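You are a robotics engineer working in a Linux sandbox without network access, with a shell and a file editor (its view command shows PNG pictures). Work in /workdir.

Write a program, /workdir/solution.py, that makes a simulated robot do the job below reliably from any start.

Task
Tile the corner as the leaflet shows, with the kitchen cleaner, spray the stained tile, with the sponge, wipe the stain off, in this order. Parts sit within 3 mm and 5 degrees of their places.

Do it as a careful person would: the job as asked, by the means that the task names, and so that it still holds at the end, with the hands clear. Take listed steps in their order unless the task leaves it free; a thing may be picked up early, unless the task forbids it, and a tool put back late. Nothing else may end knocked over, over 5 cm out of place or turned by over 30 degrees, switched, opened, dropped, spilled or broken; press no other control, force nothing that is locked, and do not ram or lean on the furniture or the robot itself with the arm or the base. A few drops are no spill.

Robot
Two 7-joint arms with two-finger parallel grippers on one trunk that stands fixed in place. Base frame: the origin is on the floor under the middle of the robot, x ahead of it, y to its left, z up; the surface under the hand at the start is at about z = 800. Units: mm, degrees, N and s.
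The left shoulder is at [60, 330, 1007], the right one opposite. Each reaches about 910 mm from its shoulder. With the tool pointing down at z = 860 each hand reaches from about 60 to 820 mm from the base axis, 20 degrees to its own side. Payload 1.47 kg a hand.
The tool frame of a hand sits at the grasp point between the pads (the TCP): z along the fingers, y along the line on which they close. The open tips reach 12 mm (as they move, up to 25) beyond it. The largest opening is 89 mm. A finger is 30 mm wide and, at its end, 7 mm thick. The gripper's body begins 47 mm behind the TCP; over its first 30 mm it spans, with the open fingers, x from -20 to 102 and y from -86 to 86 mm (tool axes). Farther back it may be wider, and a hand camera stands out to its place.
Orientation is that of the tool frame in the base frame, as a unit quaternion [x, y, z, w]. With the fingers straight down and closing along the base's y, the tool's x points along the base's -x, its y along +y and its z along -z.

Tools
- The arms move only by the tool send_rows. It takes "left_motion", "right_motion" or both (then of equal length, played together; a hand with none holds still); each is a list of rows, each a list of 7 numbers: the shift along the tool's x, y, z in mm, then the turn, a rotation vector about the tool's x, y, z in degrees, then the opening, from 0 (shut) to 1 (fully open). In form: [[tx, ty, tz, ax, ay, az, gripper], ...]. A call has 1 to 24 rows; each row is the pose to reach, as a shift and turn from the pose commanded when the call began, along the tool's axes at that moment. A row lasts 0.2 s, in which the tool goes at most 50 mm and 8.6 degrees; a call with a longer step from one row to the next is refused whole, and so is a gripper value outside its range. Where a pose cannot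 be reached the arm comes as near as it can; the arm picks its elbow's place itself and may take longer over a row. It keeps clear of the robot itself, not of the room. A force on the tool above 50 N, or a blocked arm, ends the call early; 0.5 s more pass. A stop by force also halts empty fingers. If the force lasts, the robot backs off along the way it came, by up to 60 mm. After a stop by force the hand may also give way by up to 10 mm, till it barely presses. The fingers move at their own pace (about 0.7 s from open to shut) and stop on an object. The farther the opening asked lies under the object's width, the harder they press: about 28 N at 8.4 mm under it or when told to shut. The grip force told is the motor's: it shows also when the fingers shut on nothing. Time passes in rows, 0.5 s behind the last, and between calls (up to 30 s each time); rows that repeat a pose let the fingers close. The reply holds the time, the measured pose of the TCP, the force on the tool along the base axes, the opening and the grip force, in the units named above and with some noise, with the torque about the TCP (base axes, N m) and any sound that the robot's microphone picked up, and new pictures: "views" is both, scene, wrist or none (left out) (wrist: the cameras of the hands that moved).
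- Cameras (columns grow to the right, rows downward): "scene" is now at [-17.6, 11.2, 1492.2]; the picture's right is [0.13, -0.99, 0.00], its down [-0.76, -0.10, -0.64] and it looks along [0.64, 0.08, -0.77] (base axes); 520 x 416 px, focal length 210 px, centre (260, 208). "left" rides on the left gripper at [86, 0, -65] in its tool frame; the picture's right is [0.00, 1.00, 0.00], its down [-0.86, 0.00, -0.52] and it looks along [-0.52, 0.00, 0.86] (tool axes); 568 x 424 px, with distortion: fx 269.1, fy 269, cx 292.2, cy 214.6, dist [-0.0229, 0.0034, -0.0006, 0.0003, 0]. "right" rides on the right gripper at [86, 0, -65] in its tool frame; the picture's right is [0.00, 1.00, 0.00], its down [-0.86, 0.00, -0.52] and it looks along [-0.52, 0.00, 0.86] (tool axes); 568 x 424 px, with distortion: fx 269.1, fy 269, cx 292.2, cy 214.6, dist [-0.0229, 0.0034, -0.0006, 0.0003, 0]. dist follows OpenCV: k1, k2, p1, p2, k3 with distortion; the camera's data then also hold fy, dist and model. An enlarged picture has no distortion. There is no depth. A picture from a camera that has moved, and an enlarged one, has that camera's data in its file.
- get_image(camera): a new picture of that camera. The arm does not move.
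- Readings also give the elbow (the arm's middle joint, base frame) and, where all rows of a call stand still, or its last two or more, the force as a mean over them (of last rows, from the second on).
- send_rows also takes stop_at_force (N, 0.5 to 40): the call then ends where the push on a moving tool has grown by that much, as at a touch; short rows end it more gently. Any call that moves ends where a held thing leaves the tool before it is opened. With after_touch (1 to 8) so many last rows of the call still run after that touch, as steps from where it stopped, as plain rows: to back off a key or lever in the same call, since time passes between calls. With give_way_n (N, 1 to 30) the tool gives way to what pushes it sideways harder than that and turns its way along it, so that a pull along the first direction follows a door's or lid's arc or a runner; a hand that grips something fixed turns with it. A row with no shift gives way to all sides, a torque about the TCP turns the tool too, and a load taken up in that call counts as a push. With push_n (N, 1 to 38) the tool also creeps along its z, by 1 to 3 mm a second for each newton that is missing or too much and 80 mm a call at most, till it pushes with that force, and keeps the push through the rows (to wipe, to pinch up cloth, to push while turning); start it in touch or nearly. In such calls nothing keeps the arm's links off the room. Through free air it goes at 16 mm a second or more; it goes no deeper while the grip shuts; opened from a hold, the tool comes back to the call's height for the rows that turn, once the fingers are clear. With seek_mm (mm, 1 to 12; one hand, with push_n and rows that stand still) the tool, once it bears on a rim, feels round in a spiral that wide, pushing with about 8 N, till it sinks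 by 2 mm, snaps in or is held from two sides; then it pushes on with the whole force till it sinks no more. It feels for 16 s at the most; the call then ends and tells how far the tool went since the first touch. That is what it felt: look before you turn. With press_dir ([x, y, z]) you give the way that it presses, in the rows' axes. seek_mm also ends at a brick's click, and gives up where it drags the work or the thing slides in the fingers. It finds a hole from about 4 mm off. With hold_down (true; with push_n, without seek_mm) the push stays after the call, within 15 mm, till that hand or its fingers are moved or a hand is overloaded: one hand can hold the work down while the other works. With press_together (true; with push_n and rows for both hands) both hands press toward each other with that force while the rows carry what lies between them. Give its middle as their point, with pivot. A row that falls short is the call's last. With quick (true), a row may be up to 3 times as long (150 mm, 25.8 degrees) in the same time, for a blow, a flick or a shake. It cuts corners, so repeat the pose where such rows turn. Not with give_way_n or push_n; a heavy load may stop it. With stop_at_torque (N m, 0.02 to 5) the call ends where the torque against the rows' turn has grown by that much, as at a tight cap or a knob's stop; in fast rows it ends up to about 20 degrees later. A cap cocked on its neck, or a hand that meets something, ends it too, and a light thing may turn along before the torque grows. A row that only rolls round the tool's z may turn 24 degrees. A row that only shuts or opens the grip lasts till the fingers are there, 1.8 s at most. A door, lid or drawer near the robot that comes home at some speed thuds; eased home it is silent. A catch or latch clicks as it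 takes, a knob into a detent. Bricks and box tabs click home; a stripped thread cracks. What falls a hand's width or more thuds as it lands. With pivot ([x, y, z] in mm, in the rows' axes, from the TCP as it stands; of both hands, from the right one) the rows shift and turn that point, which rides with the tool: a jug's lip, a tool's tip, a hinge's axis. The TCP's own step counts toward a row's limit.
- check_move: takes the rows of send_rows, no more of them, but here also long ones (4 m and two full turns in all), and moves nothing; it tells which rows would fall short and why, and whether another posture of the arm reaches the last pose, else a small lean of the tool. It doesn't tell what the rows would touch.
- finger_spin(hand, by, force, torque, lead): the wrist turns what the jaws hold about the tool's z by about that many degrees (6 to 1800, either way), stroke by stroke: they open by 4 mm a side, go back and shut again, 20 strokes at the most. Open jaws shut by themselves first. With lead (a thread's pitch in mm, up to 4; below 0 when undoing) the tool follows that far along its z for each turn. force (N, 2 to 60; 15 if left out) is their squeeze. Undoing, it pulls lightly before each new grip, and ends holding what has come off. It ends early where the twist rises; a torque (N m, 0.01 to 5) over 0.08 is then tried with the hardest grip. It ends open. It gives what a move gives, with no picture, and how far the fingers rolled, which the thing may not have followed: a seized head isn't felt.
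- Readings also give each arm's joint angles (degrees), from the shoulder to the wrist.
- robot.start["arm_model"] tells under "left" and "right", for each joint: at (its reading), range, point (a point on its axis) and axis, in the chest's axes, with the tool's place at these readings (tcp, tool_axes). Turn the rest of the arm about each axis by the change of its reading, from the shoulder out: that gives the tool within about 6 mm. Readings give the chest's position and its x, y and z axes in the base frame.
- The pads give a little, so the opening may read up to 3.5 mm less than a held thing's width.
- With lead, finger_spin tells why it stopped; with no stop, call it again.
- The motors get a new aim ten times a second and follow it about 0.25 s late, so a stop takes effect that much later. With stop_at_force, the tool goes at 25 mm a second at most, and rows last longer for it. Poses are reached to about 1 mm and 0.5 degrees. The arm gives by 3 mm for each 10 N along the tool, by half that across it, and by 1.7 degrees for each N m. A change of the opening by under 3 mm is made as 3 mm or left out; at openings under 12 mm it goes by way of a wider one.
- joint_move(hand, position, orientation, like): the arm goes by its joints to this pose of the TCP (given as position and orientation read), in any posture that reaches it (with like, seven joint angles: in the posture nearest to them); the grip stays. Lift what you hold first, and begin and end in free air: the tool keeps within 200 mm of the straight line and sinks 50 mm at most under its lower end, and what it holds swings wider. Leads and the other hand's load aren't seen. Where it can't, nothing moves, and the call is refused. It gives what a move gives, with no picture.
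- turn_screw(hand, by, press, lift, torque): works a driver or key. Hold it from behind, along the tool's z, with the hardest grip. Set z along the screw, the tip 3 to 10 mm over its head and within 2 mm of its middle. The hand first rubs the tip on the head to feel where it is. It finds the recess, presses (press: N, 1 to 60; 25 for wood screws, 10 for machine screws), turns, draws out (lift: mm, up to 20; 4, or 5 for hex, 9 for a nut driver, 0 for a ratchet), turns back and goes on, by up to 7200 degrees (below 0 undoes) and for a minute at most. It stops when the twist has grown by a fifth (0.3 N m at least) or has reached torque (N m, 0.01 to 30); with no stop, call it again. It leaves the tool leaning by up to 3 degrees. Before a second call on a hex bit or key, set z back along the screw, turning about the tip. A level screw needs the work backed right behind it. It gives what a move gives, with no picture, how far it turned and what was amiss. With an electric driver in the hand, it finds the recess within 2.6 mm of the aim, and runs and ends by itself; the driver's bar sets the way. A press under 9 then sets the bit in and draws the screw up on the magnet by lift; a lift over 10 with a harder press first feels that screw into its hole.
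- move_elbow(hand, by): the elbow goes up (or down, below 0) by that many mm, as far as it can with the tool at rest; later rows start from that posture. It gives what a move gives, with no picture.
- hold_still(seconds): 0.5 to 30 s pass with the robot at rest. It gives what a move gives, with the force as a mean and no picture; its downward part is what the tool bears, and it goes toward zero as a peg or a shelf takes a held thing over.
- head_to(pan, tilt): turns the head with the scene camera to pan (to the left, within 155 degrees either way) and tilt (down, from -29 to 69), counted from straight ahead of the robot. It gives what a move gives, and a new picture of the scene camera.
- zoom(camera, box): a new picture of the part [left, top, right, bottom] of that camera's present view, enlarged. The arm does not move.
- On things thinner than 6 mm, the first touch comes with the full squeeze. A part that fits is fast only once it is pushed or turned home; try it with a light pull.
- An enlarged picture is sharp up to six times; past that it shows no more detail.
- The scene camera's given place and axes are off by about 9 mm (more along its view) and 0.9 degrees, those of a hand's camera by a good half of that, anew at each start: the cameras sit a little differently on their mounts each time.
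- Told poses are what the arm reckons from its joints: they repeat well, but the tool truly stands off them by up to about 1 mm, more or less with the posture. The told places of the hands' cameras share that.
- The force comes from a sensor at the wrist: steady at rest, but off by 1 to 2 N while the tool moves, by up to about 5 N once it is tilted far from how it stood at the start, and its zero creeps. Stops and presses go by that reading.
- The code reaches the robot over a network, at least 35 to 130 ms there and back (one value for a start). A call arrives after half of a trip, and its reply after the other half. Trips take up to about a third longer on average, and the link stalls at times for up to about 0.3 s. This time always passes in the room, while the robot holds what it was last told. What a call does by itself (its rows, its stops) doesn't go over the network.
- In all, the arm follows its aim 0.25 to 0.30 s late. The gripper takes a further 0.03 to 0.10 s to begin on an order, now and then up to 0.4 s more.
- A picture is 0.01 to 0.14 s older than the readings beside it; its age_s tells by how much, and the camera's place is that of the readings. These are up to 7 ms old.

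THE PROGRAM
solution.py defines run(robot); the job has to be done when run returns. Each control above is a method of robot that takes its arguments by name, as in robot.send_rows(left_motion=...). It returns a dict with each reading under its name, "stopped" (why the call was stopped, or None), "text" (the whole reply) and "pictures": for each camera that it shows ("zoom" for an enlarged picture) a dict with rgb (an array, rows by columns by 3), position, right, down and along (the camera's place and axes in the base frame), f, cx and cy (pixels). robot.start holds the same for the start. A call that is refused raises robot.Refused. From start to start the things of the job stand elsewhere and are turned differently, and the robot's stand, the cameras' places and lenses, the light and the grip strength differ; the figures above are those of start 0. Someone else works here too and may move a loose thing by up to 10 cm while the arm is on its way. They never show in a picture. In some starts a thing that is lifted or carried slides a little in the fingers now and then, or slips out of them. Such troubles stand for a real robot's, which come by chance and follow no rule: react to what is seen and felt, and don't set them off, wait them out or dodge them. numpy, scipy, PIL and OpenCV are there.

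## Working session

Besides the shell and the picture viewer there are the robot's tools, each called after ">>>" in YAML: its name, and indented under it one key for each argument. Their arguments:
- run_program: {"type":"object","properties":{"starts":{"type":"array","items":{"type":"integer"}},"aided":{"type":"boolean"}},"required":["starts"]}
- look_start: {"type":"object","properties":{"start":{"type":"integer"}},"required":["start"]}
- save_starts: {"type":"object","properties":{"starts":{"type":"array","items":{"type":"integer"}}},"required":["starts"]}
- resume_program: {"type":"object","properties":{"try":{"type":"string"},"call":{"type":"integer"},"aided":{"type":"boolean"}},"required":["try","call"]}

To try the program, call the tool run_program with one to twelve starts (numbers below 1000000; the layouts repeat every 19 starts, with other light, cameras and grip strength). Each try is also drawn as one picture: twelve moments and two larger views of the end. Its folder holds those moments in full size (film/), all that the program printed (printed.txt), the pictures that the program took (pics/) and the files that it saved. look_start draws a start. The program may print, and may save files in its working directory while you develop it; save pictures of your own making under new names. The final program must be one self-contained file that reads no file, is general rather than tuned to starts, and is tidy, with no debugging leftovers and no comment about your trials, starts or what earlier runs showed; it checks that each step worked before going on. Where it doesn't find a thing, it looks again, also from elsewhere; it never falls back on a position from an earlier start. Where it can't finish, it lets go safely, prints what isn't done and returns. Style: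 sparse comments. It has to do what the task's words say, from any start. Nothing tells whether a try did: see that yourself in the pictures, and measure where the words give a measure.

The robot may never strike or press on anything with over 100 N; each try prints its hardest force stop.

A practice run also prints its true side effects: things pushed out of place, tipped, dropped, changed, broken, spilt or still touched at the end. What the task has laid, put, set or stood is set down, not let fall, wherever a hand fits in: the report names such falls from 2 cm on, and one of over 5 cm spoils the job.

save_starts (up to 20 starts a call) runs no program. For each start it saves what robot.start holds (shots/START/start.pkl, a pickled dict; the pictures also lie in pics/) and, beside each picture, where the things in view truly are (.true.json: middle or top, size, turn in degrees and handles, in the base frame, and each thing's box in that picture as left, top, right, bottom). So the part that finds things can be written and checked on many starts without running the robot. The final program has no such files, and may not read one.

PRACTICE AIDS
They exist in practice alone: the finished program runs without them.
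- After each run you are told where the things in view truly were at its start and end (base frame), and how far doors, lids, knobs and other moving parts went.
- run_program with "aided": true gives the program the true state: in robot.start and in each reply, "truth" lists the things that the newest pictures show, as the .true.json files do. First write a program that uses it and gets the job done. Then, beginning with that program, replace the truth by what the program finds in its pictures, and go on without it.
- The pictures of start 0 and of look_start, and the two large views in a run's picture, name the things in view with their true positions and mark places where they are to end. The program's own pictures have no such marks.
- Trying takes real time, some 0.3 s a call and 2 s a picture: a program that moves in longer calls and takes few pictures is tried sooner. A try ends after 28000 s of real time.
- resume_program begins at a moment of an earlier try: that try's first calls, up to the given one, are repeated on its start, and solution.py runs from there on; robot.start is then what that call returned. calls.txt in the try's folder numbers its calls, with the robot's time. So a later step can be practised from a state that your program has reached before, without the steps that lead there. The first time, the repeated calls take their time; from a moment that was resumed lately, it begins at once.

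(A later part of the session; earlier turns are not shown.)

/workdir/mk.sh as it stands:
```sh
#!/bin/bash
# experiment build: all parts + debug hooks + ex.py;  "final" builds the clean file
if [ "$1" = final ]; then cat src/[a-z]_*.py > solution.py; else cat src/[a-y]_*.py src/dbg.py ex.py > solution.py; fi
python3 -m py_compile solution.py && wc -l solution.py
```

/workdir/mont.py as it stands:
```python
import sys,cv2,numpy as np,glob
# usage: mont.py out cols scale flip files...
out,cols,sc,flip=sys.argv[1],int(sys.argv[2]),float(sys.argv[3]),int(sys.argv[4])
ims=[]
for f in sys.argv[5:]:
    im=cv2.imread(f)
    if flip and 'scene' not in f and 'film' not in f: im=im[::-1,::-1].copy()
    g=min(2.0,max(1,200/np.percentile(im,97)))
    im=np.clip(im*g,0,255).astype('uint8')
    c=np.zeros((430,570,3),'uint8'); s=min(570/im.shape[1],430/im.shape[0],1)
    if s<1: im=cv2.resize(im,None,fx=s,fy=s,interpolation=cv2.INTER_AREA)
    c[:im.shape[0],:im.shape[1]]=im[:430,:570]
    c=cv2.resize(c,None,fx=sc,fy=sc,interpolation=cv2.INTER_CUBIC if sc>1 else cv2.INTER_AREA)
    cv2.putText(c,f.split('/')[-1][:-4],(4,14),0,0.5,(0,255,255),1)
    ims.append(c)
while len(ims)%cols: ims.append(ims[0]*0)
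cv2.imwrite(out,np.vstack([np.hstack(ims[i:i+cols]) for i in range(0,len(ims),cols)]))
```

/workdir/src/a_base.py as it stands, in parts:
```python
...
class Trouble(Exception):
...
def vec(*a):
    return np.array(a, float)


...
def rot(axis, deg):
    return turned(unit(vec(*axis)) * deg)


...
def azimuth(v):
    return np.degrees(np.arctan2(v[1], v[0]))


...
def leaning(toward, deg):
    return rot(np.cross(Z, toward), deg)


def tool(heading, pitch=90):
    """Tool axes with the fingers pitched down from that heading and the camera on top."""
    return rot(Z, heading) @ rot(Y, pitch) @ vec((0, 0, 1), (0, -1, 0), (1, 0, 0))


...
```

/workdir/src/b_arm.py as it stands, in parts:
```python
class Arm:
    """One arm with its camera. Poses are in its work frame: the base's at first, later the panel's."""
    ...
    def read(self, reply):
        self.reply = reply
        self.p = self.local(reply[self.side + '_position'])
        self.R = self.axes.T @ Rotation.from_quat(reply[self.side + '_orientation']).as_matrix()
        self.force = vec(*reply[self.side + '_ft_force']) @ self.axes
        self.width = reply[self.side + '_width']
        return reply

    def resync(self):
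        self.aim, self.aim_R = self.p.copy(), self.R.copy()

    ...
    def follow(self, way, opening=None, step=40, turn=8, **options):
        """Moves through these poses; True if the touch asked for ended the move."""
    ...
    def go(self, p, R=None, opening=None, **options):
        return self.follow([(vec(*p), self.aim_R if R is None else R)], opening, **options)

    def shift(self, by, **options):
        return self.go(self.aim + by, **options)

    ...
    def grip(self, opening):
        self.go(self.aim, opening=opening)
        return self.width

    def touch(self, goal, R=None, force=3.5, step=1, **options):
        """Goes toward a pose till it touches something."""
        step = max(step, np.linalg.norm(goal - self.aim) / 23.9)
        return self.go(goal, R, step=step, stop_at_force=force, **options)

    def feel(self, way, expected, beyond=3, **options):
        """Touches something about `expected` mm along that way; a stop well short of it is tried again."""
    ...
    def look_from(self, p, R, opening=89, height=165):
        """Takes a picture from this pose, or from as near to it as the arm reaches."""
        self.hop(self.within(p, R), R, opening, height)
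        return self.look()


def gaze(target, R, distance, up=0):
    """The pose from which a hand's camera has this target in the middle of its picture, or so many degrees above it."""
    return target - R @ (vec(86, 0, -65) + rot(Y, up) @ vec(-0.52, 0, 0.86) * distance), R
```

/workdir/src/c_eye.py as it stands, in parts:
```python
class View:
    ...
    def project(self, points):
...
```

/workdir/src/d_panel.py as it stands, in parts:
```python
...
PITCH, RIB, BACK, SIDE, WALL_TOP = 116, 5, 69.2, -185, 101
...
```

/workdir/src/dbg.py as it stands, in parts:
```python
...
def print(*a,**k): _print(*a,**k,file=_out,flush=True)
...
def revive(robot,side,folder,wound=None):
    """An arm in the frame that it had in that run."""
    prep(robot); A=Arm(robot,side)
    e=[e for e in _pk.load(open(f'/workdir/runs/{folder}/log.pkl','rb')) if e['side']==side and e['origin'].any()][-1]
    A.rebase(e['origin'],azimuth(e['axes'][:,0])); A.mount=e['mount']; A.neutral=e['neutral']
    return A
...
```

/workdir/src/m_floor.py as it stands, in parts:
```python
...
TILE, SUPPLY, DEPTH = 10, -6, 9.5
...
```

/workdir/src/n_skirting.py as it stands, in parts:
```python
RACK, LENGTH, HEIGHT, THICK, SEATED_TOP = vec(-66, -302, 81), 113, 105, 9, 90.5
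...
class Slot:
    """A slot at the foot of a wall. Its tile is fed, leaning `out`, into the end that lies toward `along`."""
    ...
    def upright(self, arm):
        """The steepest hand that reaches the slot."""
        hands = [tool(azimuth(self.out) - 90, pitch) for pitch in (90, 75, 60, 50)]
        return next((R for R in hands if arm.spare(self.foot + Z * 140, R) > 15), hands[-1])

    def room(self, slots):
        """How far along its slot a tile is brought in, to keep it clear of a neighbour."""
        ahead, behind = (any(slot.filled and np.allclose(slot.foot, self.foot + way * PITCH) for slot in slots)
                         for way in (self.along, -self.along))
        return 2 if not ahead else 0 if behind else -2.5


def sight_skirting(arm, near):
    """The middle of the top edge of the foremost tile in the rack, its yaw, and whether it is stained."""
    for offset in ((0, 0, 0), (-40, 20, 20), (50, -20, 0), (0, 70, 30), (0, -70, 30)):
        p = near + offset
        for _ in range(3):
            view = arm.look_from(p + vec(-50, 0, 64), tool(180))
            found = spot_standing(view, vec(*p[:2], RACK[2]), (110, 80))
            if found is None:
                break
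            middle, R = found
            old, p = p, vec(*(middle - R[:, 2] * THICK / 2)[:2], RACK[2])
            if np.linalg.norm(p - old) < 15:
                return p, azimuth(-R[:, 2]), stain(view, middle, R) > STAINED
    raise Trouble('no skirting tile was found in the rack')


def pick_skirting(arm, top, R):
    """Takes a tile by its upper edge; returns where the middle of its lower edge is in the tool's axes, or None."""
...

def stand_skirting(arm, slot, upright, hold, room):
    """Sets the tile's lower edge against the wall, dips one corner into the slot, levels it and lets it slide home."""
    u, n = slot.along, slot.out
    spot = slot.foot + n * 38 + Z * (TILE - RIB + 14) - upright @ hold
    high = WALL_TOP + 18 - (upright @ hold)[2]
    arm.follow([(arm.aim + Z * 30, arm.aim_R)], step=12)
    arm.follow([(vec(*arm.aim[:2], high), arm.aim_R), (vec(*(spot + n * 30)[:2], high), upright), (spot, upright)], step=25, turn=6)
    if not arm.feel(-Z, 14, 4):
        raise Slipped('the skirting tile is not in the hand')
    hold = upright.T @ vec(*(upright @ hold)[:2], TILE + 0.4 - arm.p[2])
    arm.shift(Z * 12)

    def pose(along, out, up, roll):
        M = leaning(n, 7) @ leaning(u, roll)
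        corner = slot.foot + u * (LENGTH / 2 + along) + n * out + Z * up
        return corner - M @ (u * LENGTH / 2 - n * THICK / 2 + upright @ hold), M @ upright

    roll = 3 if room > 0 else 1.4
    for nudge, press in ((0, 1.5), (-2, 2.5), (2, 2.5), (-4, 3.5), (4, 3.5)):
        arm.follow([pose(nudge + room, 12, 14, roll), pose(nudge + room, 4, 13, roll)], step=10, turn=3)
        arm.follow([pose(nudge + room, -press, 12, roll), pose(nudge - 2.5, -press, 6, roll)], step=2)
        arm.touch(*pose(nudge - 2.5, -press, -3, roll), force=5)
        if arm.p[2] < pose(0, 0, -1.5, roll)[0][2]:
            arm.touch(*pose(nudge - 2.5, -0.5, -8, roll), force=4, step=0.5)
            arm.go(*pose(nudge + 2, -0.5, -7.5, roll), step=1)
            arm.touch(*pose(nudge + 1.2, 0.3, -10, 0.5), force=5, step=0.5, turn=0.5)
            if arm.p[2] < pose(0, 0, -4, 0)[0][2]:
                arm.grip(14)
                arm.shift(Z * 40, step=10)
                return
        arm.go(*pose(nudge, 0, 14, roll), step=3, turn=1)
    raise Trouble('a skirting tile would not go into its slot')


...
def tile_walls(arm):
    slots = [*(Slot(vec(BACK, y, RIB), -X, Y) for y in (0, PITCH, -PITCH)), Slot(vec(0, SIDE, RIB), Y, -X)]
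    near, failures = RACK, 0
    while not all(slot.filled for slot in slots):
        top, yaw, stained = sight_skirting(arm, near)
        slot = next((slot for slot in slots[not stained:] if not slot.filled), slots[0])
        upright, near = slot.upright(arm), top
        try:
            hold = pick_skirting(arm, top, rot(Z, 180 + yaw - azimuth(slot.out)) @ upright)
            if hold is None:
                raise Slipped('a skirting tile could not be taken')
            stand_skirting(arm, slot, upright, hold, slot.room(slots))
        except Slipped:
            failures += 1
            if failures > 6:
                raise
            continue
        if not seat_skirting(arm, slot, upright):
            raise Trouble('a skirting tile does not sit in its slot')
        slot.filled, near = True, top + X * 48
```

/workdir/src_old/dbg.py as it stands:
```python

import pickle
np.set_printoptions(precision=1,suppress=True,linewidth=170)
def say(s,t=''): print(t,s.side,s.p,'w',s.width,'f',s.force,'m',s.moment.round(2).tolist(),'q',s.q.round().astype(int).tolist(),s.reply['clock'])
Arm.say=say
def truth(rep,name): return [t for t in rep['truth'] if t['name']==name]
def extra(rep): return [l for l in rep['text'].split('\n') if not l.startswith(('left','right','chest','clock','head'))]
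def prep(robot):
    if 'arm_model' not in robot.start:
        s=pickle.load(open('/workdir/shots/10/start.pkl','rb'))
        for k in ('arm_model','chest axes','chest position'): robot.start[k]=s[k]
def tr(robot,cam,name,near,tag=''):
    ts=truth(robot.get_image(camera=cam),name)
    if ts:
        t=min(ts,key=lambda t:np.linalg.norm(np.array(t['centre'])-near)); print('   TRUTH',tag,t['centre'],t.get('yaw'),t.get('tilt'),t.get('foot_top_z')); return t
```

```bash
cd /workdir; cat src/p_cleaner.py src/q_sponge.py; cat src/dbg.py ex_all.py sm.sh sm2.sh
```

```text
COUNTER, GLAZE = -35, BACK - THICK
SHELF, STAIN, NOZZLE, TRIGGER = vec(390, -400, COUNTER), vec(GLAZE, 0, 38), vec(58, 0, 259), vec(15, 0, 204)
READY = 30  # The nozzle's heading at which the right hand gets round the bottle from behind.


@dataclass
class Grasp:
    """A hold on the cleaner, in its own frame: the origin under its neck, x along its nozzle."""
    point: np.ndarray
    angle: float
    pitch: float
    opening: float
    width: float

    def at(self, foot, heading):
        return foot + rot(Z, heading) @ self.point, tool(heading + self.angle, self.pitch)

    def way_in(self, arm, foot, heading):
        p, R = self.at(foot, heading)
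        steep = tool(heading + self.angle, 60)
        above = arm.within(vec(*(p - R[:, 2] * 130)[:2], foot[2] + 345), steep)
        return [(above, steep), *[(p - R[:, 2] * 110 + Z * 50, R)] * (self.pitch < 35), (p - R[:, 2] * 75, R)]


def by_collar(angle):
    return Grasp(Z * 210 - level(angle) * 12, angle, 42 if abs(angle) > 75 else 28, 43, 32)


def by_head(angle, pitch):
    return Grasp(Z * 256 - level(angle) * 8, angle, pitch, 60, 24)


BY_BODY = Grasp(vec(-16, 0, 97), 0, 15, 89, 56)


def sight_cleaner(arm, near, distance=230):
    """The foot and heading of the cleaner, seen from two sides and from close by."""
    for offset in ((0, 0, 0), (-30, 130, 0), (-30, -130, 0), (-150, 0, 0)):
        foot = near + offset
        for _ in range(4):
            target = foot + Z * 235
            views = [arm.look_from(*gaze(target, tool(arm.bearing(target) + side, 50), distance, 21), height=foot[2] + 330)
                     for side in (-24, 24)]
            found = spot_cleaner(views, foot, (150, 170))
            if found is None:
                break
            old, foot = foot, vec(*found[0][:2], near[2])
            if distance < 300 and np.linalg.norm(foot - old) < 25:
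                return foot, found[1]
            distance = 230
        distance = 330
    raise Trouble('the kitchen cleaner was not found standing')


def take_cleaner(arm, grasp, foot, heading):
    above, *way = grasp.way_in(arm, foot, heading)
    arm.go(*above, grasp.opening)
    arm.raise_elbow()
    arm.follow(way, step=30)
    p, R = grasp.at(foot, heading)
    if arm.touch(p, R, force=4, step=5) or abs(arm.grip(0) - grasp.width) > 4:
        raise Slipped('the cleaner could not be taken')
    arm.go(p + Z * 16, step=8)


def leave_cleaner(arm, grasp):
    arm.grip(grasp.opening)
    heading = heading_of(arm.aim_R) - grasp.angle
    out = grasp.way_in(arm, arm.aim - rot(Z, heading) @ grasp.point, heading)[::-1]
    arm.go(*out[0], step=12)
    arm.follow(out[1:], step=30)
    arm.raise_elbow()


def set_cleaner(arm, grasp, foot, heading):
    p, R = grasp.at(foot, heading)
    arm.go(p + Z * 30, R, step=12, turn=5)
    if not arm.touch(p - Z * 12, force=6):
        raise Trouble('the cleaner found nothing to stand on')
    leave_cleaner(arm, grasp)


def carry_cleaner(arm, grasp, start, goal):
    """Takes the cleaner from one foot and heading to another, over the walls if that is far."""
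    take_cleaner(arm, grasp, *start)
    (p, P), (q, Q) = grasp.at(*start), grasp.at(*goal)
    if np.linalg.norm(p - q) > 150:
        high = WALL_TOP + 40 + grasp.point[2]
        over = [vec(*(r - level(arm.bearing(r)) * 50 * (foot[2] < 0))[:2], high) for r, foot in ((p, start[0]), (q, goal[0]))]
        arm.follow([(p + Z * 60, P), (over[0], P), (over[1], Q), (q + Z * 60, Q)], step=20, turn=4)
    set_cleaner(arm, grasp, *goal)


def far_grasp(arm, foot, heading):
    """How to hold the cleaner at arm's length: by its collar, or by its head if the trigger is in the way."""
    angle = wrap(arm.bearing(foot) - heading)
    return by_collar(np.clip(angle - 15, -95, 95)) if abs(angle) < 125 else by_head(180, 40)


def next_move(arm, foot, heading, goal, wanted):
    """The grasp, foot and heading that bring the cleaner nearer to its goal. On the panel the hand keeps to easy headings."""
    if foot[2] == COUNTER:
        grasp = far_grasp(arm, foot, heading)
        if goal[2] == COUNTER:
            return grasp, goal, wanted
        easy = arm.bearing(goal) + 28 - grasp.angle
        return grasp, goal, easy + np.clip(wrap(wanted - easy), -58, 58)
    if goal[2] == COUNTER:
        grasp = far_grasp(arm, goal, wanted)
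        off = wrap(arm.bearing(foot) + 28 - grasp.angle - heading)
        if abs(off) < 70:
            return grasp, goal, wanted
        goal, wanted = foot, heading + off - np.sign(off) * 50
    angle = min((0, 180), key=lambda a: max(abs(wrap(h + a - arm.bearing(goal))) for h in (heading, wanted)))
    return by_head(angle, 60), goal, wanted


def bring_cleaner(arm, foot, heading, goal, wanted):
    """Moves the cleaner till it is seen standing at the goal with about the wanted heading; returns how it stands."""
    for _ in range(10):
        if np.linalg.norm(foot - goal) < 20 and abs(wrap(heading - wanted)) < 12:
            return foot, heading
        grasp, *to = next_move(arm, foot, heading, goal, wanted)
        try:
            carry_cleaner(arm, grasp, (foot, heading), to)
        except Slipped:
            leave_cleaner(arm, grasp)
        foot, heading = sight_cleaner(arm, min(foot, to[0], key=lambda p: np.linalg.norm((p - arm.p)[:2])))
    raise Trouble('the cleaner could not be brought to its place')


def squeeze(arm, p, R):
    """Works the trigger at this pose; tells how often it clicked."""
    back, clicks = arm.aim, 0
    if not arm.touch(p, R, force=8, step=8):
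        for _ in range(4):
            arm.grip(0)
            clicks += 'click' in arm.reply['text']
            arm.grip(76)
    arm.go(back, step=20)
    return clicks


def spray(right, left, foot, heading):
    """Tips the cleaner toward the stain with one hand while the other works its trigger; tells how often it sprayed."""
    B = rot(Z, np.degrees(np.arcsin((right.origin[1] - 75) / 350))) @ rot(Y, 50)
    tipped, grasp, clicks = STAIN - B @ (NOZZLE + X * 190), BY_BODY, 0
    take_cleaner(right, grasp, foot, heading)
    p, R = grasp.at(foot, heading)
    aside = vec(p[0] - 120, (tipped + B @ grasp.point)[1] - 30, 175)
    right.follow([(p + Z * 35, R), (aside, R), (tipped + B @ grasp.point, B @ tool(0, grasp.pitch))], step=15, turn=4)
    Q = B @ tool(-90, 20)
    q = tipped + B @ TRIGGER - Q[:, 2] * 10
    way = [(q - Q[:, 2] * 120 + Z * 100, tool(-100, 70)), (q - Q[:, 2] * 95, Q)]
    try:
        left.follow(way, 80)
        for _ in range(4):
            found = spot_held(left.look(), tipped, B)
            if found is None:
                break
            grasp = replace(grasp, point=(right.aim - found[0]) @ B @ rot(Y, found[1]), pitch=grasp.pitch - found[1])
            right.go(tipped + B @ grasp.point, B @ tool(0, grasp.pitch), step=5, turn=2)
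            if np.linalg.norm(found[0] + B @ rot(Y, found[1]) @ TRIGGER - tipped - B @ TRIGGER) < 6:
                clicks += squeeze(left, q, Q)
            if clicks > 2:
                break
    finally:
        left.go(*way[0])
        left.park()
        p, R = grasp.at(foot, heading)
        right.follow([(aside, R), (p + Z * 35, R)], step=15, turn=4)
        set_cleaner(right, grasp, foot, heading)
    return clicks


def spray_stain(right, left):
    """Fetches the cleaner onto the tiled floor, where it can be taken by its body, sprays and puts it back."""
    home = standing = sight_cleaner(right, SHELF, 330)
    stand, clicks = vec(-6, np.clip(40 - right.origin[1], -60, 100), TILE), 0
    for _ in range(4):
        standing = bring_cleaner(right, *standing, stand, READY)
        try:
            clicks += spray(right, left, *standing)
        except Slipped:
            leave_cleaner(right, BY_BODY)
        standing = sight_cleaner(right, stand)
        if clicks > 2:
            break
    foot, _ = bring_cleaner(right, *standing, *home)
    if not clicks:
        raise Trouble('the cleaner would not spray')
    return foot


SPONGE, SPONGE_TOP = (90, 60, 32), COUNTER + 32


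def sight_sponge(arm, near):
    """The middle of the sponge's top and its yaw."""
    for offset in ((0, 0, 0), (-20, 110, 0), (-20, -110, 0), (110, 0, 0), (-110, 0, 0)):
        p = near + offset
        for _ in range(4):
            view = arm.look_from(*gaze(p, tool(arm.bearing(p), 45), 300), height=200)
            found = spot_sponge(view, p, (190, 190))
            if found is None:
                break
            old, p = p, found[0]
            if np.linalg.norm(p - old) < 25:
                return found
    raise Trouble('the sponge was not found')


def sponge_hold(arm, top, yaw, cleaner):
    """The hand's pose on the sponge: tipped back, which lifts the camera over the wall, and leaning away from the cleaner."""
    away = (top - cleaner) * (1, 1, 0)
    bearing = arm.bearing(top) - 45
    R = leaning(unit(away), np.clip((150 - np.linalg.norm(away)) / 2.5, 0, 12)) @ tool(bearing + wrap(yaw - bearing, 180), 65)
    return top - Z * 20 - R[:, 2] * tip(45), R


def scrub(arm):
    """Rubs the end of the sponge to and fro over the stain."""
    R = tool(0, 65)
    p = vec(GLAZE - SPONGE[0] / 2, 0, TILE + 4 + SPONGE[2] - 20) - R[:, 2] * tip(45)
    arm.hop(p - X * 16, R, height=190)
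    if not arm.feel(X, 16, 14, force=3):
        raise Slipped('the sponge did not meet the tile')
    for _ in range(2):
        strokes = [(0, 35, 0), (0, -35, 0), (0, -35, 11), (0, 35, 11), (0, 35, 22), (0, -35, 22), (0, 0, 0)]
        start = vec(arm.aim[0], *p[1:])
        arm.follow([(start + d, R) for d in strokes], step=18, push_n=6, press_dir=(R.T @ X).tolist())
    arm.go(p - X * 30 + Z * 20, R, step=15)
    arm.shift(-X * 5)


def wipe_stain(arm, cleaner):
    top, yaw = sight_sponge(arm, vec(240, -335, SPONGE_TOP))
    p, R = sponge_hold(arm, top, yaw, cleaner)
    arm.hop(p + Z * 45, R, 74, height=190)
    if arm.touch(p, force=8, step=5) or not 30 < arm.grip(42) < 55:
        raise Slipped('the sponge could not be taken')
    arm.shift(Z * 45, step=10)
    scrub(arm)
    arm.hop(p + Z * 20, R, height=190)
    arm.touch(p, force=4, step=2)
    arm.grip(74)
    arm.shift(Z * 50, step=15)


def stain_left(arm):
    view = arm.look_from(vec(-70, 0, 105), tool(180))
    return stain(view, vec(GLAZE, 0, SEATED_TOP - HEIGHT / 2), vec(-Y, Z, -X).T)


import pickle as _pk, time as _tm
np.set_printoptions(precision=1,suppress=True,linewidth=190)
LOG=[]; TRUTH=[[]]
_out=open('dbg.txt','w'); _print=print
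def print(*a,**k): _print(*a,**k,file=_out,flush=True)
def _look(self):
    rep=self.robot.get_image(camera=self.side); TRUTH[0]=rep.get('truth') or []
    LOG.append(dict(side=self.side,pic=rep['pictures'][self.side],p=self.p,R=self.R,width=self.width,origin=self.origin,axes=self.axes,mount=self.mount,neutral=self.neutral,truth=rep.get('truth'),tag=TAG[-1],clock=self.reply['clock']))
    return View(self,rep['pictures'][self.side])
Arm.look=_look
TAG=['']
def _fmt(r):
    if isinstance(r,(tuple,list)): return '('+' '.join(_fmt(x) for x in r)+')'
    if isinstance(r,np.ndarray): return str(r) if r.ndim==1 else 'R'
    if isinstance(r,(float,np.floating)): return f'{r:.2f}'
    return str(r) if isinstance(r,(int,bool,str,np.bool_,type(None))) else type(r).__name__
def _trace(name,owner=None,show=None):
    f=getattr(owner,name) if owner else globals().get(name)
    if f is None: return
    def g(*a,**k):
        TAG.append(name)
        try: r=f(*a,**k)
        except Exception as e:
            A=a[0]; print(' '*len(TAG)+name,'RAISED',repr(e),*([A.p,'q',np.round(A.reply[A.side+'_joint angles']).astype(int).tolist(),A.reply['clock']] if isinstance(A,Arm) else [])); raise
        finally: TAG.pop()
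        print(' '*len(TAG)+name,show(r,*a,**k) if show else _fmt(r)); return r
    setattr(owner,name,g) if owner else globals().__setitem__(name,g)
def tr(A,name,near):
    ts=[t for t in A.robot.get_image(camera=A.side).get('truth') or [] if name in t['name']]
    if ts:
        t=min(ts,key=lambda t:np.linalg.norm(A.local(t['centre'])-near)); return f"TRUE {A.local(t['centre'])-near} {t.get('yaw')} {t.get('tilt')} {t.get('foot_top_z')}"
def qs(A): return 'q'+str(np.round(A.reply[A.side+'_joint angles']).astype(int).tolist()).replace(' ','')+f" t{A.reply['clock']}"
_feel=Arm.feel
def _f(self,way,expected,*a,**k):
    s=self.aim; TAG.append('feel')
    try: r=_feel(self,way,expected,*a,**k)
    finally: TAG.pop()
    if TAG[-1]!='probe': print(' '*len(TAG)+f' feel {bool(r)} {(self.p-s)@way-expected:.1f}',end='')
    return r
Arm.feel=_f
_trace('probe',Arm,lambda r,A,p,*a,**k:f'{_fmt(r)} for {p}')
_trace('register',None,lambda r,A,*a:f'{r} {A.side} {A.origin} {azimuth(A.axes[:,0]):.2f} {A.mount} {qs(A)}')
_trace('spot_panel'); _trace('loose_tiles'); _trace('pick_tile',None,lambda r,A,*a:f'{A.p} w {A.width} {qs(A)}')
_trace('lay_tile',None,lambda r,A,*a:qs(A)); _trace('seat_tile'); _trace('tile_floor',None,lambda r,A,c:f'{c.middle} ======')
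for _n in 'spot_standing stain spot_sponge spot_cleaner seat_skirting sight_skirting'.split(): _trace(_n)
_trace('pick_skirting',None,lambda r,A,*a:f'{_fmt(r)} w {A.width} {qs(A)}'); _trace('stand_skirting',None,lambda r,A,s,*a:f'{s.foot} {qs(A)}')
_touch=Arm.touch
def _to(self,goal,*a,**k):
    r=_touch(self,goal,*a,**k)
    if TAG[-1] in ('stand_skirting','pick_tile','pick_skirting') and (r or TAG[-1]=='stand_skirting'): print(' '*len(TAG)+f' touch {bool(r)} {self.p-goal} F{self.force}')
    return r
Arm.touch=_to
def prep(robot):
    if 'arm_model' not in robot.start:
        s=_pk.load(open('/workdir/shots/10/start.pkl','rb'))
        for k in ('arm_model','chest axes','chest position'): robot.start[k]=s[k]
VERB=[0]
_follow=Arm.follow
def _fo(self,way,*a,**k):
    r=_follow(self,way,*a,**k)
    if VERB[0]: print('      .',r,self.p,'F',self.force,'w',self.width,'M',self.reply[self.side+'_moment'])
    return r
Arm.follow=_fo
def revive(robot,side,folder,wound=None):
    """An arm in the frame that it had in that run."""
    prep(robot); A=Arm(robot,side)
    e=[e for e in _pk.load(open(f'/workdir/runs/{folder}/log.pkl','rb')) if e['side']==side and e['origin'].any()][-1]
    A.rebase(e['origin'],azimuth(e['axes'][:,0])); A.mount=e['mount']; A.neutral=e['neutral']
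    return A
for _n in 'take_cleaner set_cleaner squeeze scrub wipe_stain'.split(): _trace(_n,None,lambda r,A,*a:f'{_fmt(r)} {A.p} w {A.width} F {A.force} {qs(A)}')
_trace('sight_cleaner',None,lambda r,A,*a:f'{_fmt(r)} {qs(A)}'); _trace('sight_sponge')
_trace('spot_held',None,lambda r,v,f,B:r and f'{(r[0]+B@rot(Y,r[1])@TRIGGER-f-B@TRIGGER)@B} {r[1]:.1f}')
_trace('carry_cleaner',None,lambda r,A,g,s,t:f'angle {g.angle:.0f} {s[1]:.0f}->{t[1]:.0f} ---')
_read=Arm.read; QLOG=[]
def _rd(self,reply):
    r=_read(self,reply); QLOG.append((reply['clock'],self.side,reply[self.side+'_joint angles'],TAG[-1] if TAG else '')); return r
Arm.read=_rd
_re=Arm.raise_elbow
def _re2(self):
    a=self.reply[self.side+'_elbow'][2]; _re(self); b=self.reply[self.side+'_elbow'][2]
    if b-a>15: print(f'     elbow +{b-a:.0f} off {self.p-self.aim}')
Arm.raise_elbow=_re2
def run(robot):
  try:
    R=Arm(robot,'right'); L=Arm(robot,'left'); A=dict(left=L,right=R)
    R.park(); print(qs(R)); find_panel(L); L.park(); find_panel(R,(L.origin,azimuth(L.axes[:,0])))
    for cell in CELLS:
        (L if cell.hand=='right' else R).park(); tile_floor(A[cell.hand],cell)
    tile_walls(R); stain_left(R); print('TILED',qs(R))
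    c=spray_stain(R,L); stain_left(R); print('SPRAYED',qs(R)); wipe_stain(R,c); stain_left(R); R.park()
  except Exception as e:
    import traceback; print('' if isinstance(e,Trouble) else traceback.format_exc(),[(f.name,f.lineno) for f in traceback.extract_tb(e.__traceback__) if f.name not in ('g','_fo')]); _print('FAILED',repr(e))
  finally:
    _pk.dump(LOG,open('log.pkl','wb')); _pk.dump(QLOG,open('q.pkl','wb'))
#!/bin/bash
# compact view of a debug log
grep -v "probe [89]\.[0-9]* for\|^   *loose_tiles\|spot_\|probe -[5-7]\.\|probe 83[45]\.\|seat_tile True\|sight_skirting\|seat_skirting True" $1/dbg.txt | sed 's/  */ /g' | cut -c1-${2:-150}
#!/bin/bash
# the later steps only, and anything odd before
for r in "$@"; do echo == $r; awk '/TILED/{f=1} f||/RAISED|drag|False$|Traceback/' $r/dbg.txt | grep -v "spot_cl\|spot_sp" | sed 's/  */ /g;s/ None//' | cut -c1-170; done
```

View /workdir/start0/pics/000_scene.png

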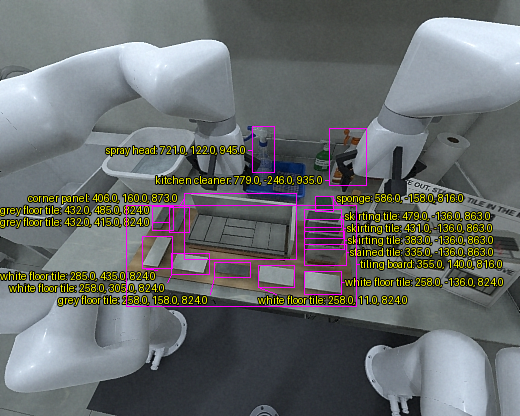

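```bash
cd /workdir; ls runs | tail -30; for s in 103 107 96; do echo == $s; grep -n "touch\|stand_sk\|pick_sk\|seat_sk\|feel" runs/045_start$s/dbg.txt | sed 's/  */ /g' | tail -32 | cut -c1-140; done
```

```text
032_start32
033_start32
034_start38
034_start40
034_start54
034_start55
035_start55
036_start38
036_start40
036_start54
036_start55
037_start38
037_start54
037_start55
038_start54
039_start54
040_start54
041_start57
041_start58
041_start59
042_start58
043_start76
043_start77
043_start78
043_start88
044_start88
045_start103
045_start107
045_start95
045_start96
== 103
37: feel False -0.2 pick_tile [-113.3 266.7 5.7] w 54.8 q[4,-26,6,164,5,42,6] t251.7
38: feel True -0.3 feel True -0.7 feel True -0.9 lay_tile q[30,4,-5,125,12,55,-162] t271.6
47: feel False 0.6 pick_tile [-143.1 137.1 5.8] w 54.8 q[15,-22,22,160,12,41,-64] t312.1
48: feel True -0.7 feel True -0.4 feel True -0.5 lay_tile q[19,0,-1,130,12,55,-169] t329.8
57: feel False 0.0 pick_tile [ 7. 317. 8.1] w 35.6 q[-17,-2,16,142,1,40,-2] t374.5
58: feel False 2.0 feel True -1.4 feel True -1.1 lay_tile q[14,5,30,128,-42,41,-18] t392.4
67: feel False 0.6 pick_tile [ 8. 248.3 7.9] w 35.6 q[0,-1,9,141,0,40,9] t436.1
68: feel True 1.5 feel True 0.7 feel True -1.7 lay_tile q[22,5,20,124,-18,48,-37] t457.0
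78: feel False 0.1 pick_tile [-142.9 -32.8 8.6] w 35.6 q[32,-2,20,142,1,40,-39] t503.9
79: feel True 1.4 feel True -0.7 feel True -0.2 lay_tile q[31,5,17,125,-17,50,-31] t520.6
88: pick_skirting [ 0.4 0.4 118.2] w 8.8 q[16,-26,-8,148,-4,58,-79] t551.0
89: feel True 0.2 touch False [ 0.1 -0.2 0.2] F[-0.3 0.1 -2. ]
90: touch False [0.2 0.5 0.1] F[ 0.6 0.4 -1.3]
91: touch True [0.5 2.1 4.2] F[ 0.5 -1.5 1.5]
92: stand_skirting [69.2 0. 5. ] q[28,14,13,98,-9,64,-45] t579.1
93: feel True -1.4 probe 87.01 for [54.2 0. 87.5]
94: seat_skirting True
98: pick_skirting [ -0.1 0.2 118.4] w 9.2 q[13,-15,-6,139,-2,56,-81] t606.6
99: feel True -0.1 touch False [-0.5 0.1 -0.8] F[-0.5 0. -1.6]
100: touch False [-0.2 -0.6 -0. ] F[ 0.7 0.4 -1.8]
101: touch True [-0.3 1.9 3.5] F[ 0.6 -1.4 1.8]
102: stand_skirting [ 69.2 116. 5. ] q[38,32,16,72,-15,74,-35] t635.8
103: feel True -0.9 probe 87.41 for [ 54.2 116. 87.5]
104: seat_skirting True
108: pick_skirting [ -0.1 -0.2 116.6] w 8.8 q[8,-6,-2,130,0,56,-84] t663.6
109: feel True 0.0 touch False [-0.9 -0.4 -0. ] F[-0.8 0.3 -1.6]
110: touch True [ 0.2 -0.5 3. ] F[-0.5 0.4 -1. ]
111: touch True [0.8 1.2 5.7] F[-0.6 -2.1 1.2]
112: touch False [-0.1 2.2 -1.8] F[-1. 0.3 -1.7]
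113: touch True [1. 2. 3.1] F[-1.4 0.2 -0.2]
114: stand_skirting RAISED Trouble('the right arm could not reach its goal') [ 52.3 -114.2 116. ] q [18, 2, 12, 118, -6, 53, -58] 701.5
115: [('run', 1274), ('tile_walls', 921), ('stand_skirting', 885), ('_to', 1234), ('touch', 198), ('go', 164), ('follow', 160)]
== 107
14: feel False 0.6 pick_tile [-143.6 -301.6 5.2] w 55.2 q[40,-64,-38,179,-40,62,-49] t84.4
15: feel True -0.6 feel True -2.3 feel True 0.1 lay_tile q[87,17,-50,114,-3,77,-146] t105.2
24: feel False 0.4 pick_tile [-142.8 -155.1 5.9] w 54.8 q[50,-27,-6,165,-5,42,-42] t145.7
25: feel True -1.1 feel True 0.4 feel True -0.3 lay_tile q[58,7,-20,120,0,64,-143] t162.8
34: feel False 0.2 pick_tile [-115.3 269. 5.8] w 54.8 q[3,-41,11,173,10,48,4] t207.1
35: feel True -0.8 feel True 1.1 feel True 0.8 lay_tile q[40,-4,-12,134,11,53,-158] t227.6
44: feel False 0.5 pick_tile [-142.6 139.2 5.8] w 54.8 q[19,-32,26,167,19,45,-63] t267.5
45: feel True -0.5 feel True 1.2 feel True -0.2 lay_tile q[26,-9,-6,139,11,54,-166] t285.6
54: feel False 0.0 pick_tile [ 6.2 319.2 8.8] w 35.6 q[-22,-13,22,152,7,40,-6] t328.8
55: feel True 1.2 feel True -1.3 feel True 1.0 lay_tile q[6,-2,42,135,-38,41,-16] t347.0
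64: feel False 0.1 pick_tile [ 6. 249.9 8.4] w 35.6 q[-3,-11,14,151,4,40,7] t388.9
65: feel True 0.6 feel True -1.8 feel True -0.7 lay_tile q[22,-2,24,132,-15,48,-34] t408.8
75: feel False 0.4 pick_tile [-142.1 -32.6 8.6] w 35.6 q[45,-7,13,147,3,40,-34] t456.9
76: feel True 1.0 feel True -0.3 feel True 0.3 lay_tile q[42,-1,11,132,-15,49,-28] t473.9
85: pick_skirting [ 0.4 0.3 116.5] w 8.8 q[24,-38,-14,156,-9,62,-72] t503.9
86: feel True -0.3 touch False [-0. -0.1 -0. ] F[-0.9 -0.1 -2.8]
87: touch True [ 0.8 -0. 1.6] F[-0.1 0.2 -1.9]
88: touch True [-0.1 4.9 5.9] F[ 0.3 -0.7 0.1]
89: touch False [ 0.3 0.4 -1.2] F[-0.7 0.2 -2.3]
90: touch True [1.1 0.4 2.1] F[-0.2 -0.1 -2.3]
91: touch True [1.4 5.1 5.9] F[-0.7 -2.5 1.1]
92: touch False [ 0.3 1.2 -1.6] F[-1. -0.5 -1. ]
93: touch True [1.9 0.9 3.1] F[-0.5 -0.1 -2.4]
94: touch True [1.6 0.4 6.1] F[-0.6 0. -2.8]
95: touch False [-0.2 -0.3 0.1] F[-1.7 -0.2 -1.8]
96: touch True [ 0.5 -0.7 1.5] F[-0.1 0. -1.5]
97: touch True [1.2 6. 5.9] F[0.4 0.2 0.4]
98: touch False [ 0.1 0.2 -0.9] F[-1.2 -0.2 -1.5]
99: touch True [1.8 0.2 3.9] F[-1.1 -1.3 -1. ]
100: touch True [ 3.1 -1.6 6.3] F[-0.5 0.1 -2.1]
101: stand_skirting RAISED Trouble('a skirting tile would not go into its slot') [ 50.1 10.3 136.3] q [34, 9, 12, 106, -10, 63, -40] 588.0
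102: [('run', 1274), ('tile_walls', 921), ('stand_skirting', 891)]
== 96
97: pick_skirting [ 0.3 -1.1 116.9] w 9.2 q[9,-36,0,155,0,61,-81] t705.8
98: feel True -6.2 touch False [-0.1 -0.3 -0.1] F[ 0.1 0.4 -2. ]
99: touch False [-0.3 -0.7 -0.2] F[ 1.6 0.5 -2. ]
100: touch False [-0.3 -0.4 -0.5] F[ 2.1 1. -2.3]
101: stand_skirting [69.2 0. 5. ] q[20,6,25,108,-9,62,-42] t736.4
102: feel True -1.7 probe 87.29 for [54.2 0. 87.5]
103: seat_skirting True
107: pick_skirting [ 0.1 1.1 117.7] w 9.2 q[10,-26,-2,148,-1,58,-81] t768.4
108: feel True -0.5 touch False [-0.2 0.3 -0. ] F[ 0.4 0. -2.1]
109: touch False [0.4 0.1 0.1] F[ 1.8 0.7 -2.1]
110: touch True [0.1 3.7 4.4] F[ 1. 0.7 -1.1]
111: stand_skirting [ 69.2 116. 5. ] q[35,26,23,80,-18,74,-29] t796.9
112: feel True -1.4 probe 87.39 for [ 54.2 116. 87.5]
113: seat_skirting True
117: pick_skirting [ 0.4 -0.4 116.7] w 9.2 q[10,-15,-3,140,-1,56,-83] t826.4
118: feel True -0.0 touch False [-0.6 0.3 -0.5] F[ 0.4 0.1 -2.3]
119: touch True [-0.2 0.3 2.5] F[ 0.5 0.3 -1.7]
120: touch True [0.2 1.3 5.6] F[ 0.6 -1.9 0.4]
121: touch False [-0.1 1.5 -2. ] F[-0.4 0.3 -1.6]
122: touch True [1.5 1.4 2.9] F[ 0.2 0.5 -1.7]
123: touch True [1.9 2.1 5.8] F[ 0. -2.6 1.4]
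124: touch False [-0.6 1.8 -1.3] F[-0.4 0.4 -1.9]
125: touch True [1.6 1.7 3.1] F[-0.1 -0.1 -2.1]
126: touch True [1.2 0.3 5.6] F[ 1.2 -1.8 0.5]
127: touch False [-0.7 1.5 -1.8] F[-0.9 0.2 -2.4]
128: touch True [1.9 1.5 2.9] F[ 0.2 0.3 -2. ]
129: touch True [1.6 2.3 5.5] F[ 0.7 -1.8 0.6]
130: stand_skirting [ 69.2 -116. 5. ] q[18,-8,13,123,-3,59,-57] t892.8
131: feel True -2.4 probe 96.69 for [ 54.2 -116. 87.5]
132: feel True -2.2 probe 96.59 for [ 54.2 -116. 87.5]
133: feel True -2.2 probe 96.69 for [ 54.2 -116. 87.5]
134: seat_skirting False
```

```bash
cd /workdir; awk '$0 ~ /5(4[5-9]|5[0-9]|6[0-5])\.[0-9]/' runs/045_start103/calls.txt | cut -c1-150 | head -30; head -3 runs/045_start103/calls.txt | cut -c1-200
```

```text
302 547.2 s send_rows
303 548.0 s send_rows
304 550.0 s send_rows
305 551.0 s send_rows
306 552.2 s send_rows
307 557.3 s send_rows
308 561.6 s send_rows
309 562.4 s send_rows
310 563.8 s send_rows
311 565.8 s send_rows
1 3.0 s send_rows
2 4.2 s send_rows
3 4.3 s get_image
```

```bash
cd /workdir; cat > ex.py <<'EOF'
from PIL import Image
def run(robot):
  try:
    A=revive(robot,'right','045_start103')
    for i,(t,h,pi) in enumerate([((65,-58,0),180,90),((65,-58,0),90,70)]):
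        t=vec(*t)
        p,R=(vec(-30,-58,75),tool(180)) if i==0 else gaze(t,tool(60,60),200)
        v=A.look_from(p,R)
        u,w=v.project(t); b=[int(u-47),int(w-35),int(u+47),int(w+35)]
        Image.fromarray(robot.zoom(camera='right',box=b)['pictures']['zoom']['rgb']).save(f'z{i}.png')
    slot=Slot(vec(BACK,0,RIB),-X,Y); upright=slot.upright(A)
    top,yaw,st=sight_skirting(A,RACK)
    hold=pick_skirting(A,top,rot(Z,180+yaw-azimuth(slot.out))@upright)
    arm=A; u,n=slot.along,slot.out
    spot = slot.foot + n * 38 + Z * (TILE - RIB + 14) - upright @ hold
    high = WALL_TOP + 18 - (upright @ hold)[2]
    arm.follow([(arm.aim + Z * 30, arm.aim_R)], step=12)
    arm.follow([(vec(*arm.aim[:2], high), arm.aim_R), (vec(*(spot + n * 30)[:2], high), upright), (spot, upright)], step=25, turn=6)
    arm.feel(-Z, 14, 4)
    hold = upright.T @ vec(*(upright @ hold)[:2], TILE + 0.4 - arm.p[2])
    arm.shift(Z * 12)
    def pose(along, out, up, roll, lean):
        M = leaning(n, lean) @ leaning(u, roll)
        s=np.sign(roll)
        corner = slot.foot + u * (s*LENGTH / 2 + along) + n * out + Z * (up-RIB)
        return corner - M @ (s*u * LENGTH / 2 - n * THICK / 2 + upright @ hold), M @ upright
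    def test(along,out,roll,lean):
        arm.go(*pose(along,0,14,roll,lean),step=4,turn=2)
        arm.go(*pose(along,-1.5,8,roll,lean),step=2); arm.go(*pose(along,out,4,roll,lean),step=2)
        p,R=pose(along,out,-10,roll,lean)
        r=arm.touch(p,R,force=2.5,step=0.5)
        print(f'along {along} out {out} roll {roll} lean {lean}: {r} z {arm.p[2]-p[2]-10:.1f} d {(arm.p-p)[:2]} F {arm.force}')
        arm.go(*pose(along,out,8,roll,lean),step=2)
    for roll in (4,-4):
        for a in (-4,-2,-1,0,1,2,3): test(a*np.sign(roll),0,roll,7)
    for out in (-1,1,2): test(-3,out,4,7)
    for lean in (5.5,9): test(-3,0,4,lean)
    arm.go(*pose(0,0,20,0.01,7)); arm.go(spot,upright); arm.feel(-Z,14,4); print(arm.p-spot)
  except Exception as e:
    import traceback; print(traceback.format_exc())
EOF
./mk.sh
```

```text
1307 solution.py
```

>>> resume_program:
  try: "045_start103"
  call: 301
  aided: true

```text
start 103: the program ran to its end; ended at 756 s after 120 calls; force stops 0; side effects: tile skirt is still touched; picture: runs/046_start103/film.png
truly, at the start (base frame, mm): white floor tile middle [335.0, 285.0, 824.0], turned 0.0 degrees; white floor tile middle [308.0, 155.0, 824.0], turned -90.0 degrees; white floor tile middle [308.0, -139.0, 824.0], turned -90.0 degrees; white floor tile middle [308.0, -286.0, 824.0], turned -90.0 degrees; grey floor tile middle [482.0, 265.0, 824.0], turned 0.0 degrees; grey floor tile middle [482.0, 335.0, 824.0], turned 0.0 degrees; grey floor tile middle [308.0, 8.0, 824.0], turned -90.0 degrees; skirting tile middle [529.0, -286.0, 863.0], turned -90.0 degrees; stained tile middle [385.0, -286.0, 863.0], turned -90.0 degrees; skirting tile middle [433.0, -286.0, 863.0], turned -90.0 degrees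; skirting tile middle [481.0, -286.0, 863.0], turned -90.0 degrees; kitchen cleaner middle [838.0, -420.0, 935.0], turned -74.0 degrees; sponge middle [725.0, -333.0, 816.0]; corner panel middle [456.0, 10.0, 873.0], turned -90.0 degrees; tiling board middle [405.0, -10.0, 816.0], turned -90.0 degrees
truly, at the end (base frame, mm): white floor tile middle [450.0, 103.0, 840.0], turned 180.0 degrees; white floor tile middle [450.0, 161.0, 840.0], turned 180.0 degrees; white floor tile middle [449.0, -71.0, 840.0], turned 0.0 degrees; white floor tile middle [450.0, -129.0, 840.0], turned 0.0 degrees; grey floor tile middle [450.0, 16.0, 840.0], turned -90.0 degrees; grey floor tile middle [488.0, 16.0, 840.0], turned -90.0 degrees; grey floor tile middle [411.0, 16.0, 840.0], turned -91.0 degrees; skirting tile middle [529.0, -286.0, 863.0], turned -90.0 degrees; stained tile middle [481.0, 16.0, 898.0], turned -90.0 degrees; skirting tile middle [433.0, -286.0, 863.0], turned -90.0 degrees; skirting tile middle [481.0, -286.0, 863.0], turned -90.0 degrees; kitchen cleaner middle [838.0, -420.0, 935.0], turned -74.0 degrees; sponge middle [725.0, -333.0, 816.0]; corner panel middle [455.0, 10.0, 873.0], turned -90.0 degrees; tiling board middle [405.0, -10.0, 816.0], turned -90.0 degrees; measuring jug middle [725.0, 150.0, 872.0], turned 110.0 degrees
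truly, parts that move: blue nozzle turns from 0 (shut) to 90 (open) degrees: 0 at the start, 0 to 0 on the way, 0 at the end; left double base unit door turns from 0 (shut) to 108 (open) degrees: 0 at the start, 0 to 0 on the way, 0 at the end; top drawer slides from 0 (shut) to 475 (open) mm: 0 at the start, 0 to 0 on the way, 0 at the end; second drawer slides from 0 (shut) to 475 (open) mm: 0 at the start, 0 to 0 on the way, 0 at the end
```

```bash
cd /workdir; grep -v "^ *spot\|stain" runs/046_start103/dbg.txt | cut -c1-150; python3 mont.py v/a.png 2 1 0 runs/046_start103/z0.png runs/046_start103/z1.png
```

```text
 sight_skirting ([ -65.2 -302.3   81. ] -0.15 True)
 pick_skirting [ -0.2  -0.5 118.3] w 8.8 q[22,-26,-14,148,-7,58,-76] t571.4
  feel True 0.1along -4 out 0 roll 4 lean 7: True z -3.9 d [0.1 0.3] F [ 0.2  0.3 -1.7]
along -2 out 0 roll 4 lean 7: True z -4.3 d [-0.   0.1] F [-0.4  0.4 -1.7]
along -1 out 0 roll 4 lean 7: True z -4.2 d [0.3 0.2] F [-0.1  0.3 -1. ]
along 0 out 0 roll 4 lean 7: True z -4.3 d [0.3 0.1] F [-0.  -0.1 -1.3]
along 1 out 0 roll 4 lean 7: True z 1.3 d [-0.3  0.3] F [-0.5  0.3 -1.1]
along 2 out 0 roll 4 lean 7: True z 1.6 d [-0.2 -0.6] F [-0.1  0.1 -1.2]
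along 3 out 0 roll 4 lean 7: True z 2.0 d [0.1 0.4] F [-0.4  0.3 -1.3]
along 4 out 0 roll -4 lean 7: True z -4.0 d [-0.   0.6] F [-0.2  0.5 -1.4]
along 2 out 0 roll -4 lean 7: True z -3.7 d [ 0.1 -0.4] F [-0.2  0.1 -1.9]
along 1 out 0 roll -4 lean 7: True z -4.2 d [ 0.2 -0.5] F [-0.3  0.7 -1.1]
along 0 out 0 roll -4 lean 7: True z -2.0 d [-0.2 -0.3] F [ 0.   0.3 -2.9]
along -1 out 0 roll -4 lean 7: True z 1.4 d [0.1 0.8] F [-0.2  0.3 -1.1]
along -2 out 0 roll -4 lean 7: True z 1.8 d [-0.2 -0.5] F [-0.5  0.3 -0.9]
along -3 out 0 roll -4 lean 7: True z 1.5 d [-0.3  0.8] F [-0.1  0.5 -1. ]
along -3 out -1 roll 4 lean 7: True z -4.0 d [0.2 0.3] F [-0.3  0.9 -1. ]
along -3 out 1 roll 4 lean 7: True z -3.1 d [-0.  -0.4] F [ 0.3  0.5 -1.6]
along -3 out 2 roll 4 lean 7: True z -2.8 d [ 0.5 -0.2] F [ 0.1  0.5 -1.8]
along -3 out 0 roll 4 lean 5.5: True z -4.1 d [-0.4  0.1] F [-0.4  0.5 -0.7]
along -3 out 0 roll 4 lean 9: True z -0.9 d [-0.3  0.5] F [ 0.   0.3 -1.6]
  feel True -1.5[  0.2  -0.5 -12.5]
```

View /workdir/v/a.png

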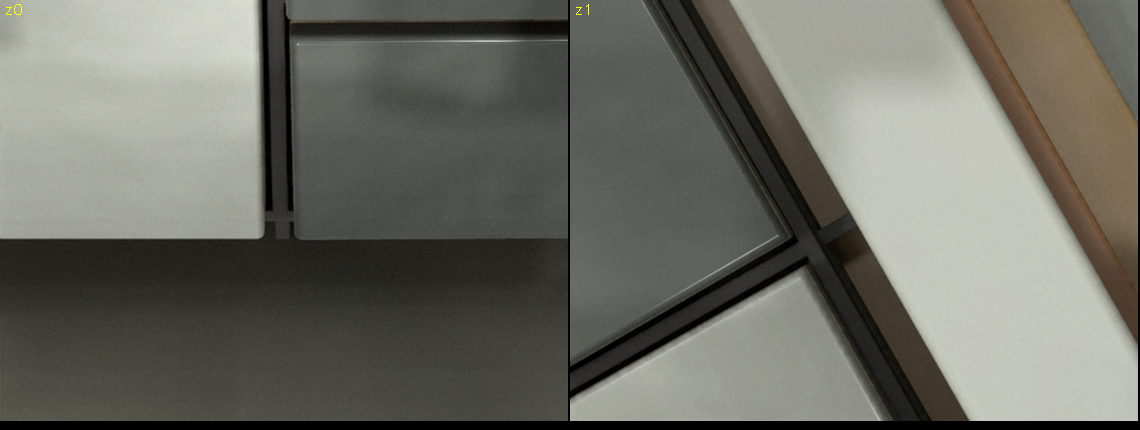

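```bash
cd /workdir; python3 - <<'EOF'
s=open('src/n_skirting.py').read()
a=s.index('    def room(self, slots):'); b=s.index('def sight_skirting')
s=s[:a]+'''    def hemmed(self, slots):
        return any(slot.filled and np.allclose(slot.foot, self.foot + self.along * PITCH) for slot in slots)


'''+s[b:]
a=s.index('    roll = 3 if room > 0'); b=s.index("    raise Trouble('a skirting tile would not go into its slot')")
s=s[:a]+'''    room, roll = (0, 1.5) if hemmed else (2, 3)
    for nudge, press in ((0, 1.5), (-2.5, 2.5), (0, 3.5), (-5, 3.5), (2.5, 3.5)):
        arm.follow([pose(nudge + room, 12, 14, roll), pose(nudge + room, 4, 13, roll)], step=10, turn=3)
        arm.resync()
        arm.follow([pose(nudge + room, -press, 12, roll), pose(nudge - 2, -press, 6, roll)], step=2)
        arm.touch(*pose(nudge - 2, -press, -2, roll), force=5)
        if arm.p[2] < pose(0, 0, -1, roll)[0][2]:
            arm.go(*pose(nudge - 2, -0.3, -2, roll))
            arm.touch(*pose(nudge - 2, -0.3, -6.5, roll), force=2.5, step=0.5)
            if arm.p[2] < pose(0, 0, -4.3, roll)[0][2]:
                arm.follow([pose(nudge + 2.2, -0.3, -5.5, roll), pose(nudge + 1.8, -0.3, -5.5, 0.5)], step=1, turn=0.5)
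                arm.grip(14)
                arm.shift(Z * 40, step=10)
                return
        arm.go(*pose(nudge, 0, 14, roll), step=3, turn=1)
'''+s[b:]
s=s.replace('def stand_skirting(arm, slot, upright, hold, room):','def stand_skirting(arm, slot, upright, hold, hemmed):')
s=s.replace('slot.room(slots))','slot.hemmed(slots))')
s=s.replace("slots = [*(Slot(vec(BACK, y, RIB), -X, Y) for y in (0, PITCH, -PITCH)), Slot(vec(0, SIDE, RIB), Y, -X)]",
 "slots = [*(Slot(vec(BACK, i * PITCH, RIB), -X, Y * (i or 1)) for i in (0, 1, -1)), Slot(vec(0, SIDE, RIB), Y, -X)]")
open('src/n_skirting.py','w').write(s)
EOF
for s in 107 96; do t=$(grep -m1 pick_skirting runs/045_start$s/dbg.txt | sed 's/.* t//'); echo $s $t; grep -B12 -m1 " $t s" runs/045_start$s/calls.txt | tr '\n' ';'; echo; done
cat > ex.py <<'EOF'
def run(robot):
  try:
    A=revive(robot,'right',FOLDER)
    _g=Arm.grip
    def g(self,o):
        if o==14: print('      release F',self.force,'M',self.reply['right_moment'],self.p-self.aim)
        return _g(self,o)
    Arm.grip=g
    tile_walls(A)
  except Exception as e:
    import traceback; print(traceback.format_exc())
EOF
cp ex.py ex_sk.py; echo "FOLDER='045_start107'" >> ex.py; ./mk.sh
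```

```text
107 503.9
277 484.7 s send_rows;278 485.7 s send_rows;279 486.8 s send_rows;280 490.5 s send_rows;281 491.5 s send_rows;282 493.0 s send_rows;283 496.3 s send_rows;284 497.1 s send_rows;285 497.1 s get_image;286 500.2 s send_rows;287 501.0 s send_rows;288 502.9 s send_rows;289 503.9 s send_rows;
96 705.8
356 685.7 s send_rows;357 686.8 s send_rows;358 688.0 s send_rows;359 691.8 s send_rows;360 692.9 s send_rows;361 694.3 s send_rows;362 697.5 s send_rows;363 698.4 s send_rows;364 698.5 s get_image;365 701.7 s send_rows;366 702.5 s send_rows;367 704.6 s send_rows;368 705.8 s send_rows;
1277 solution.py
```

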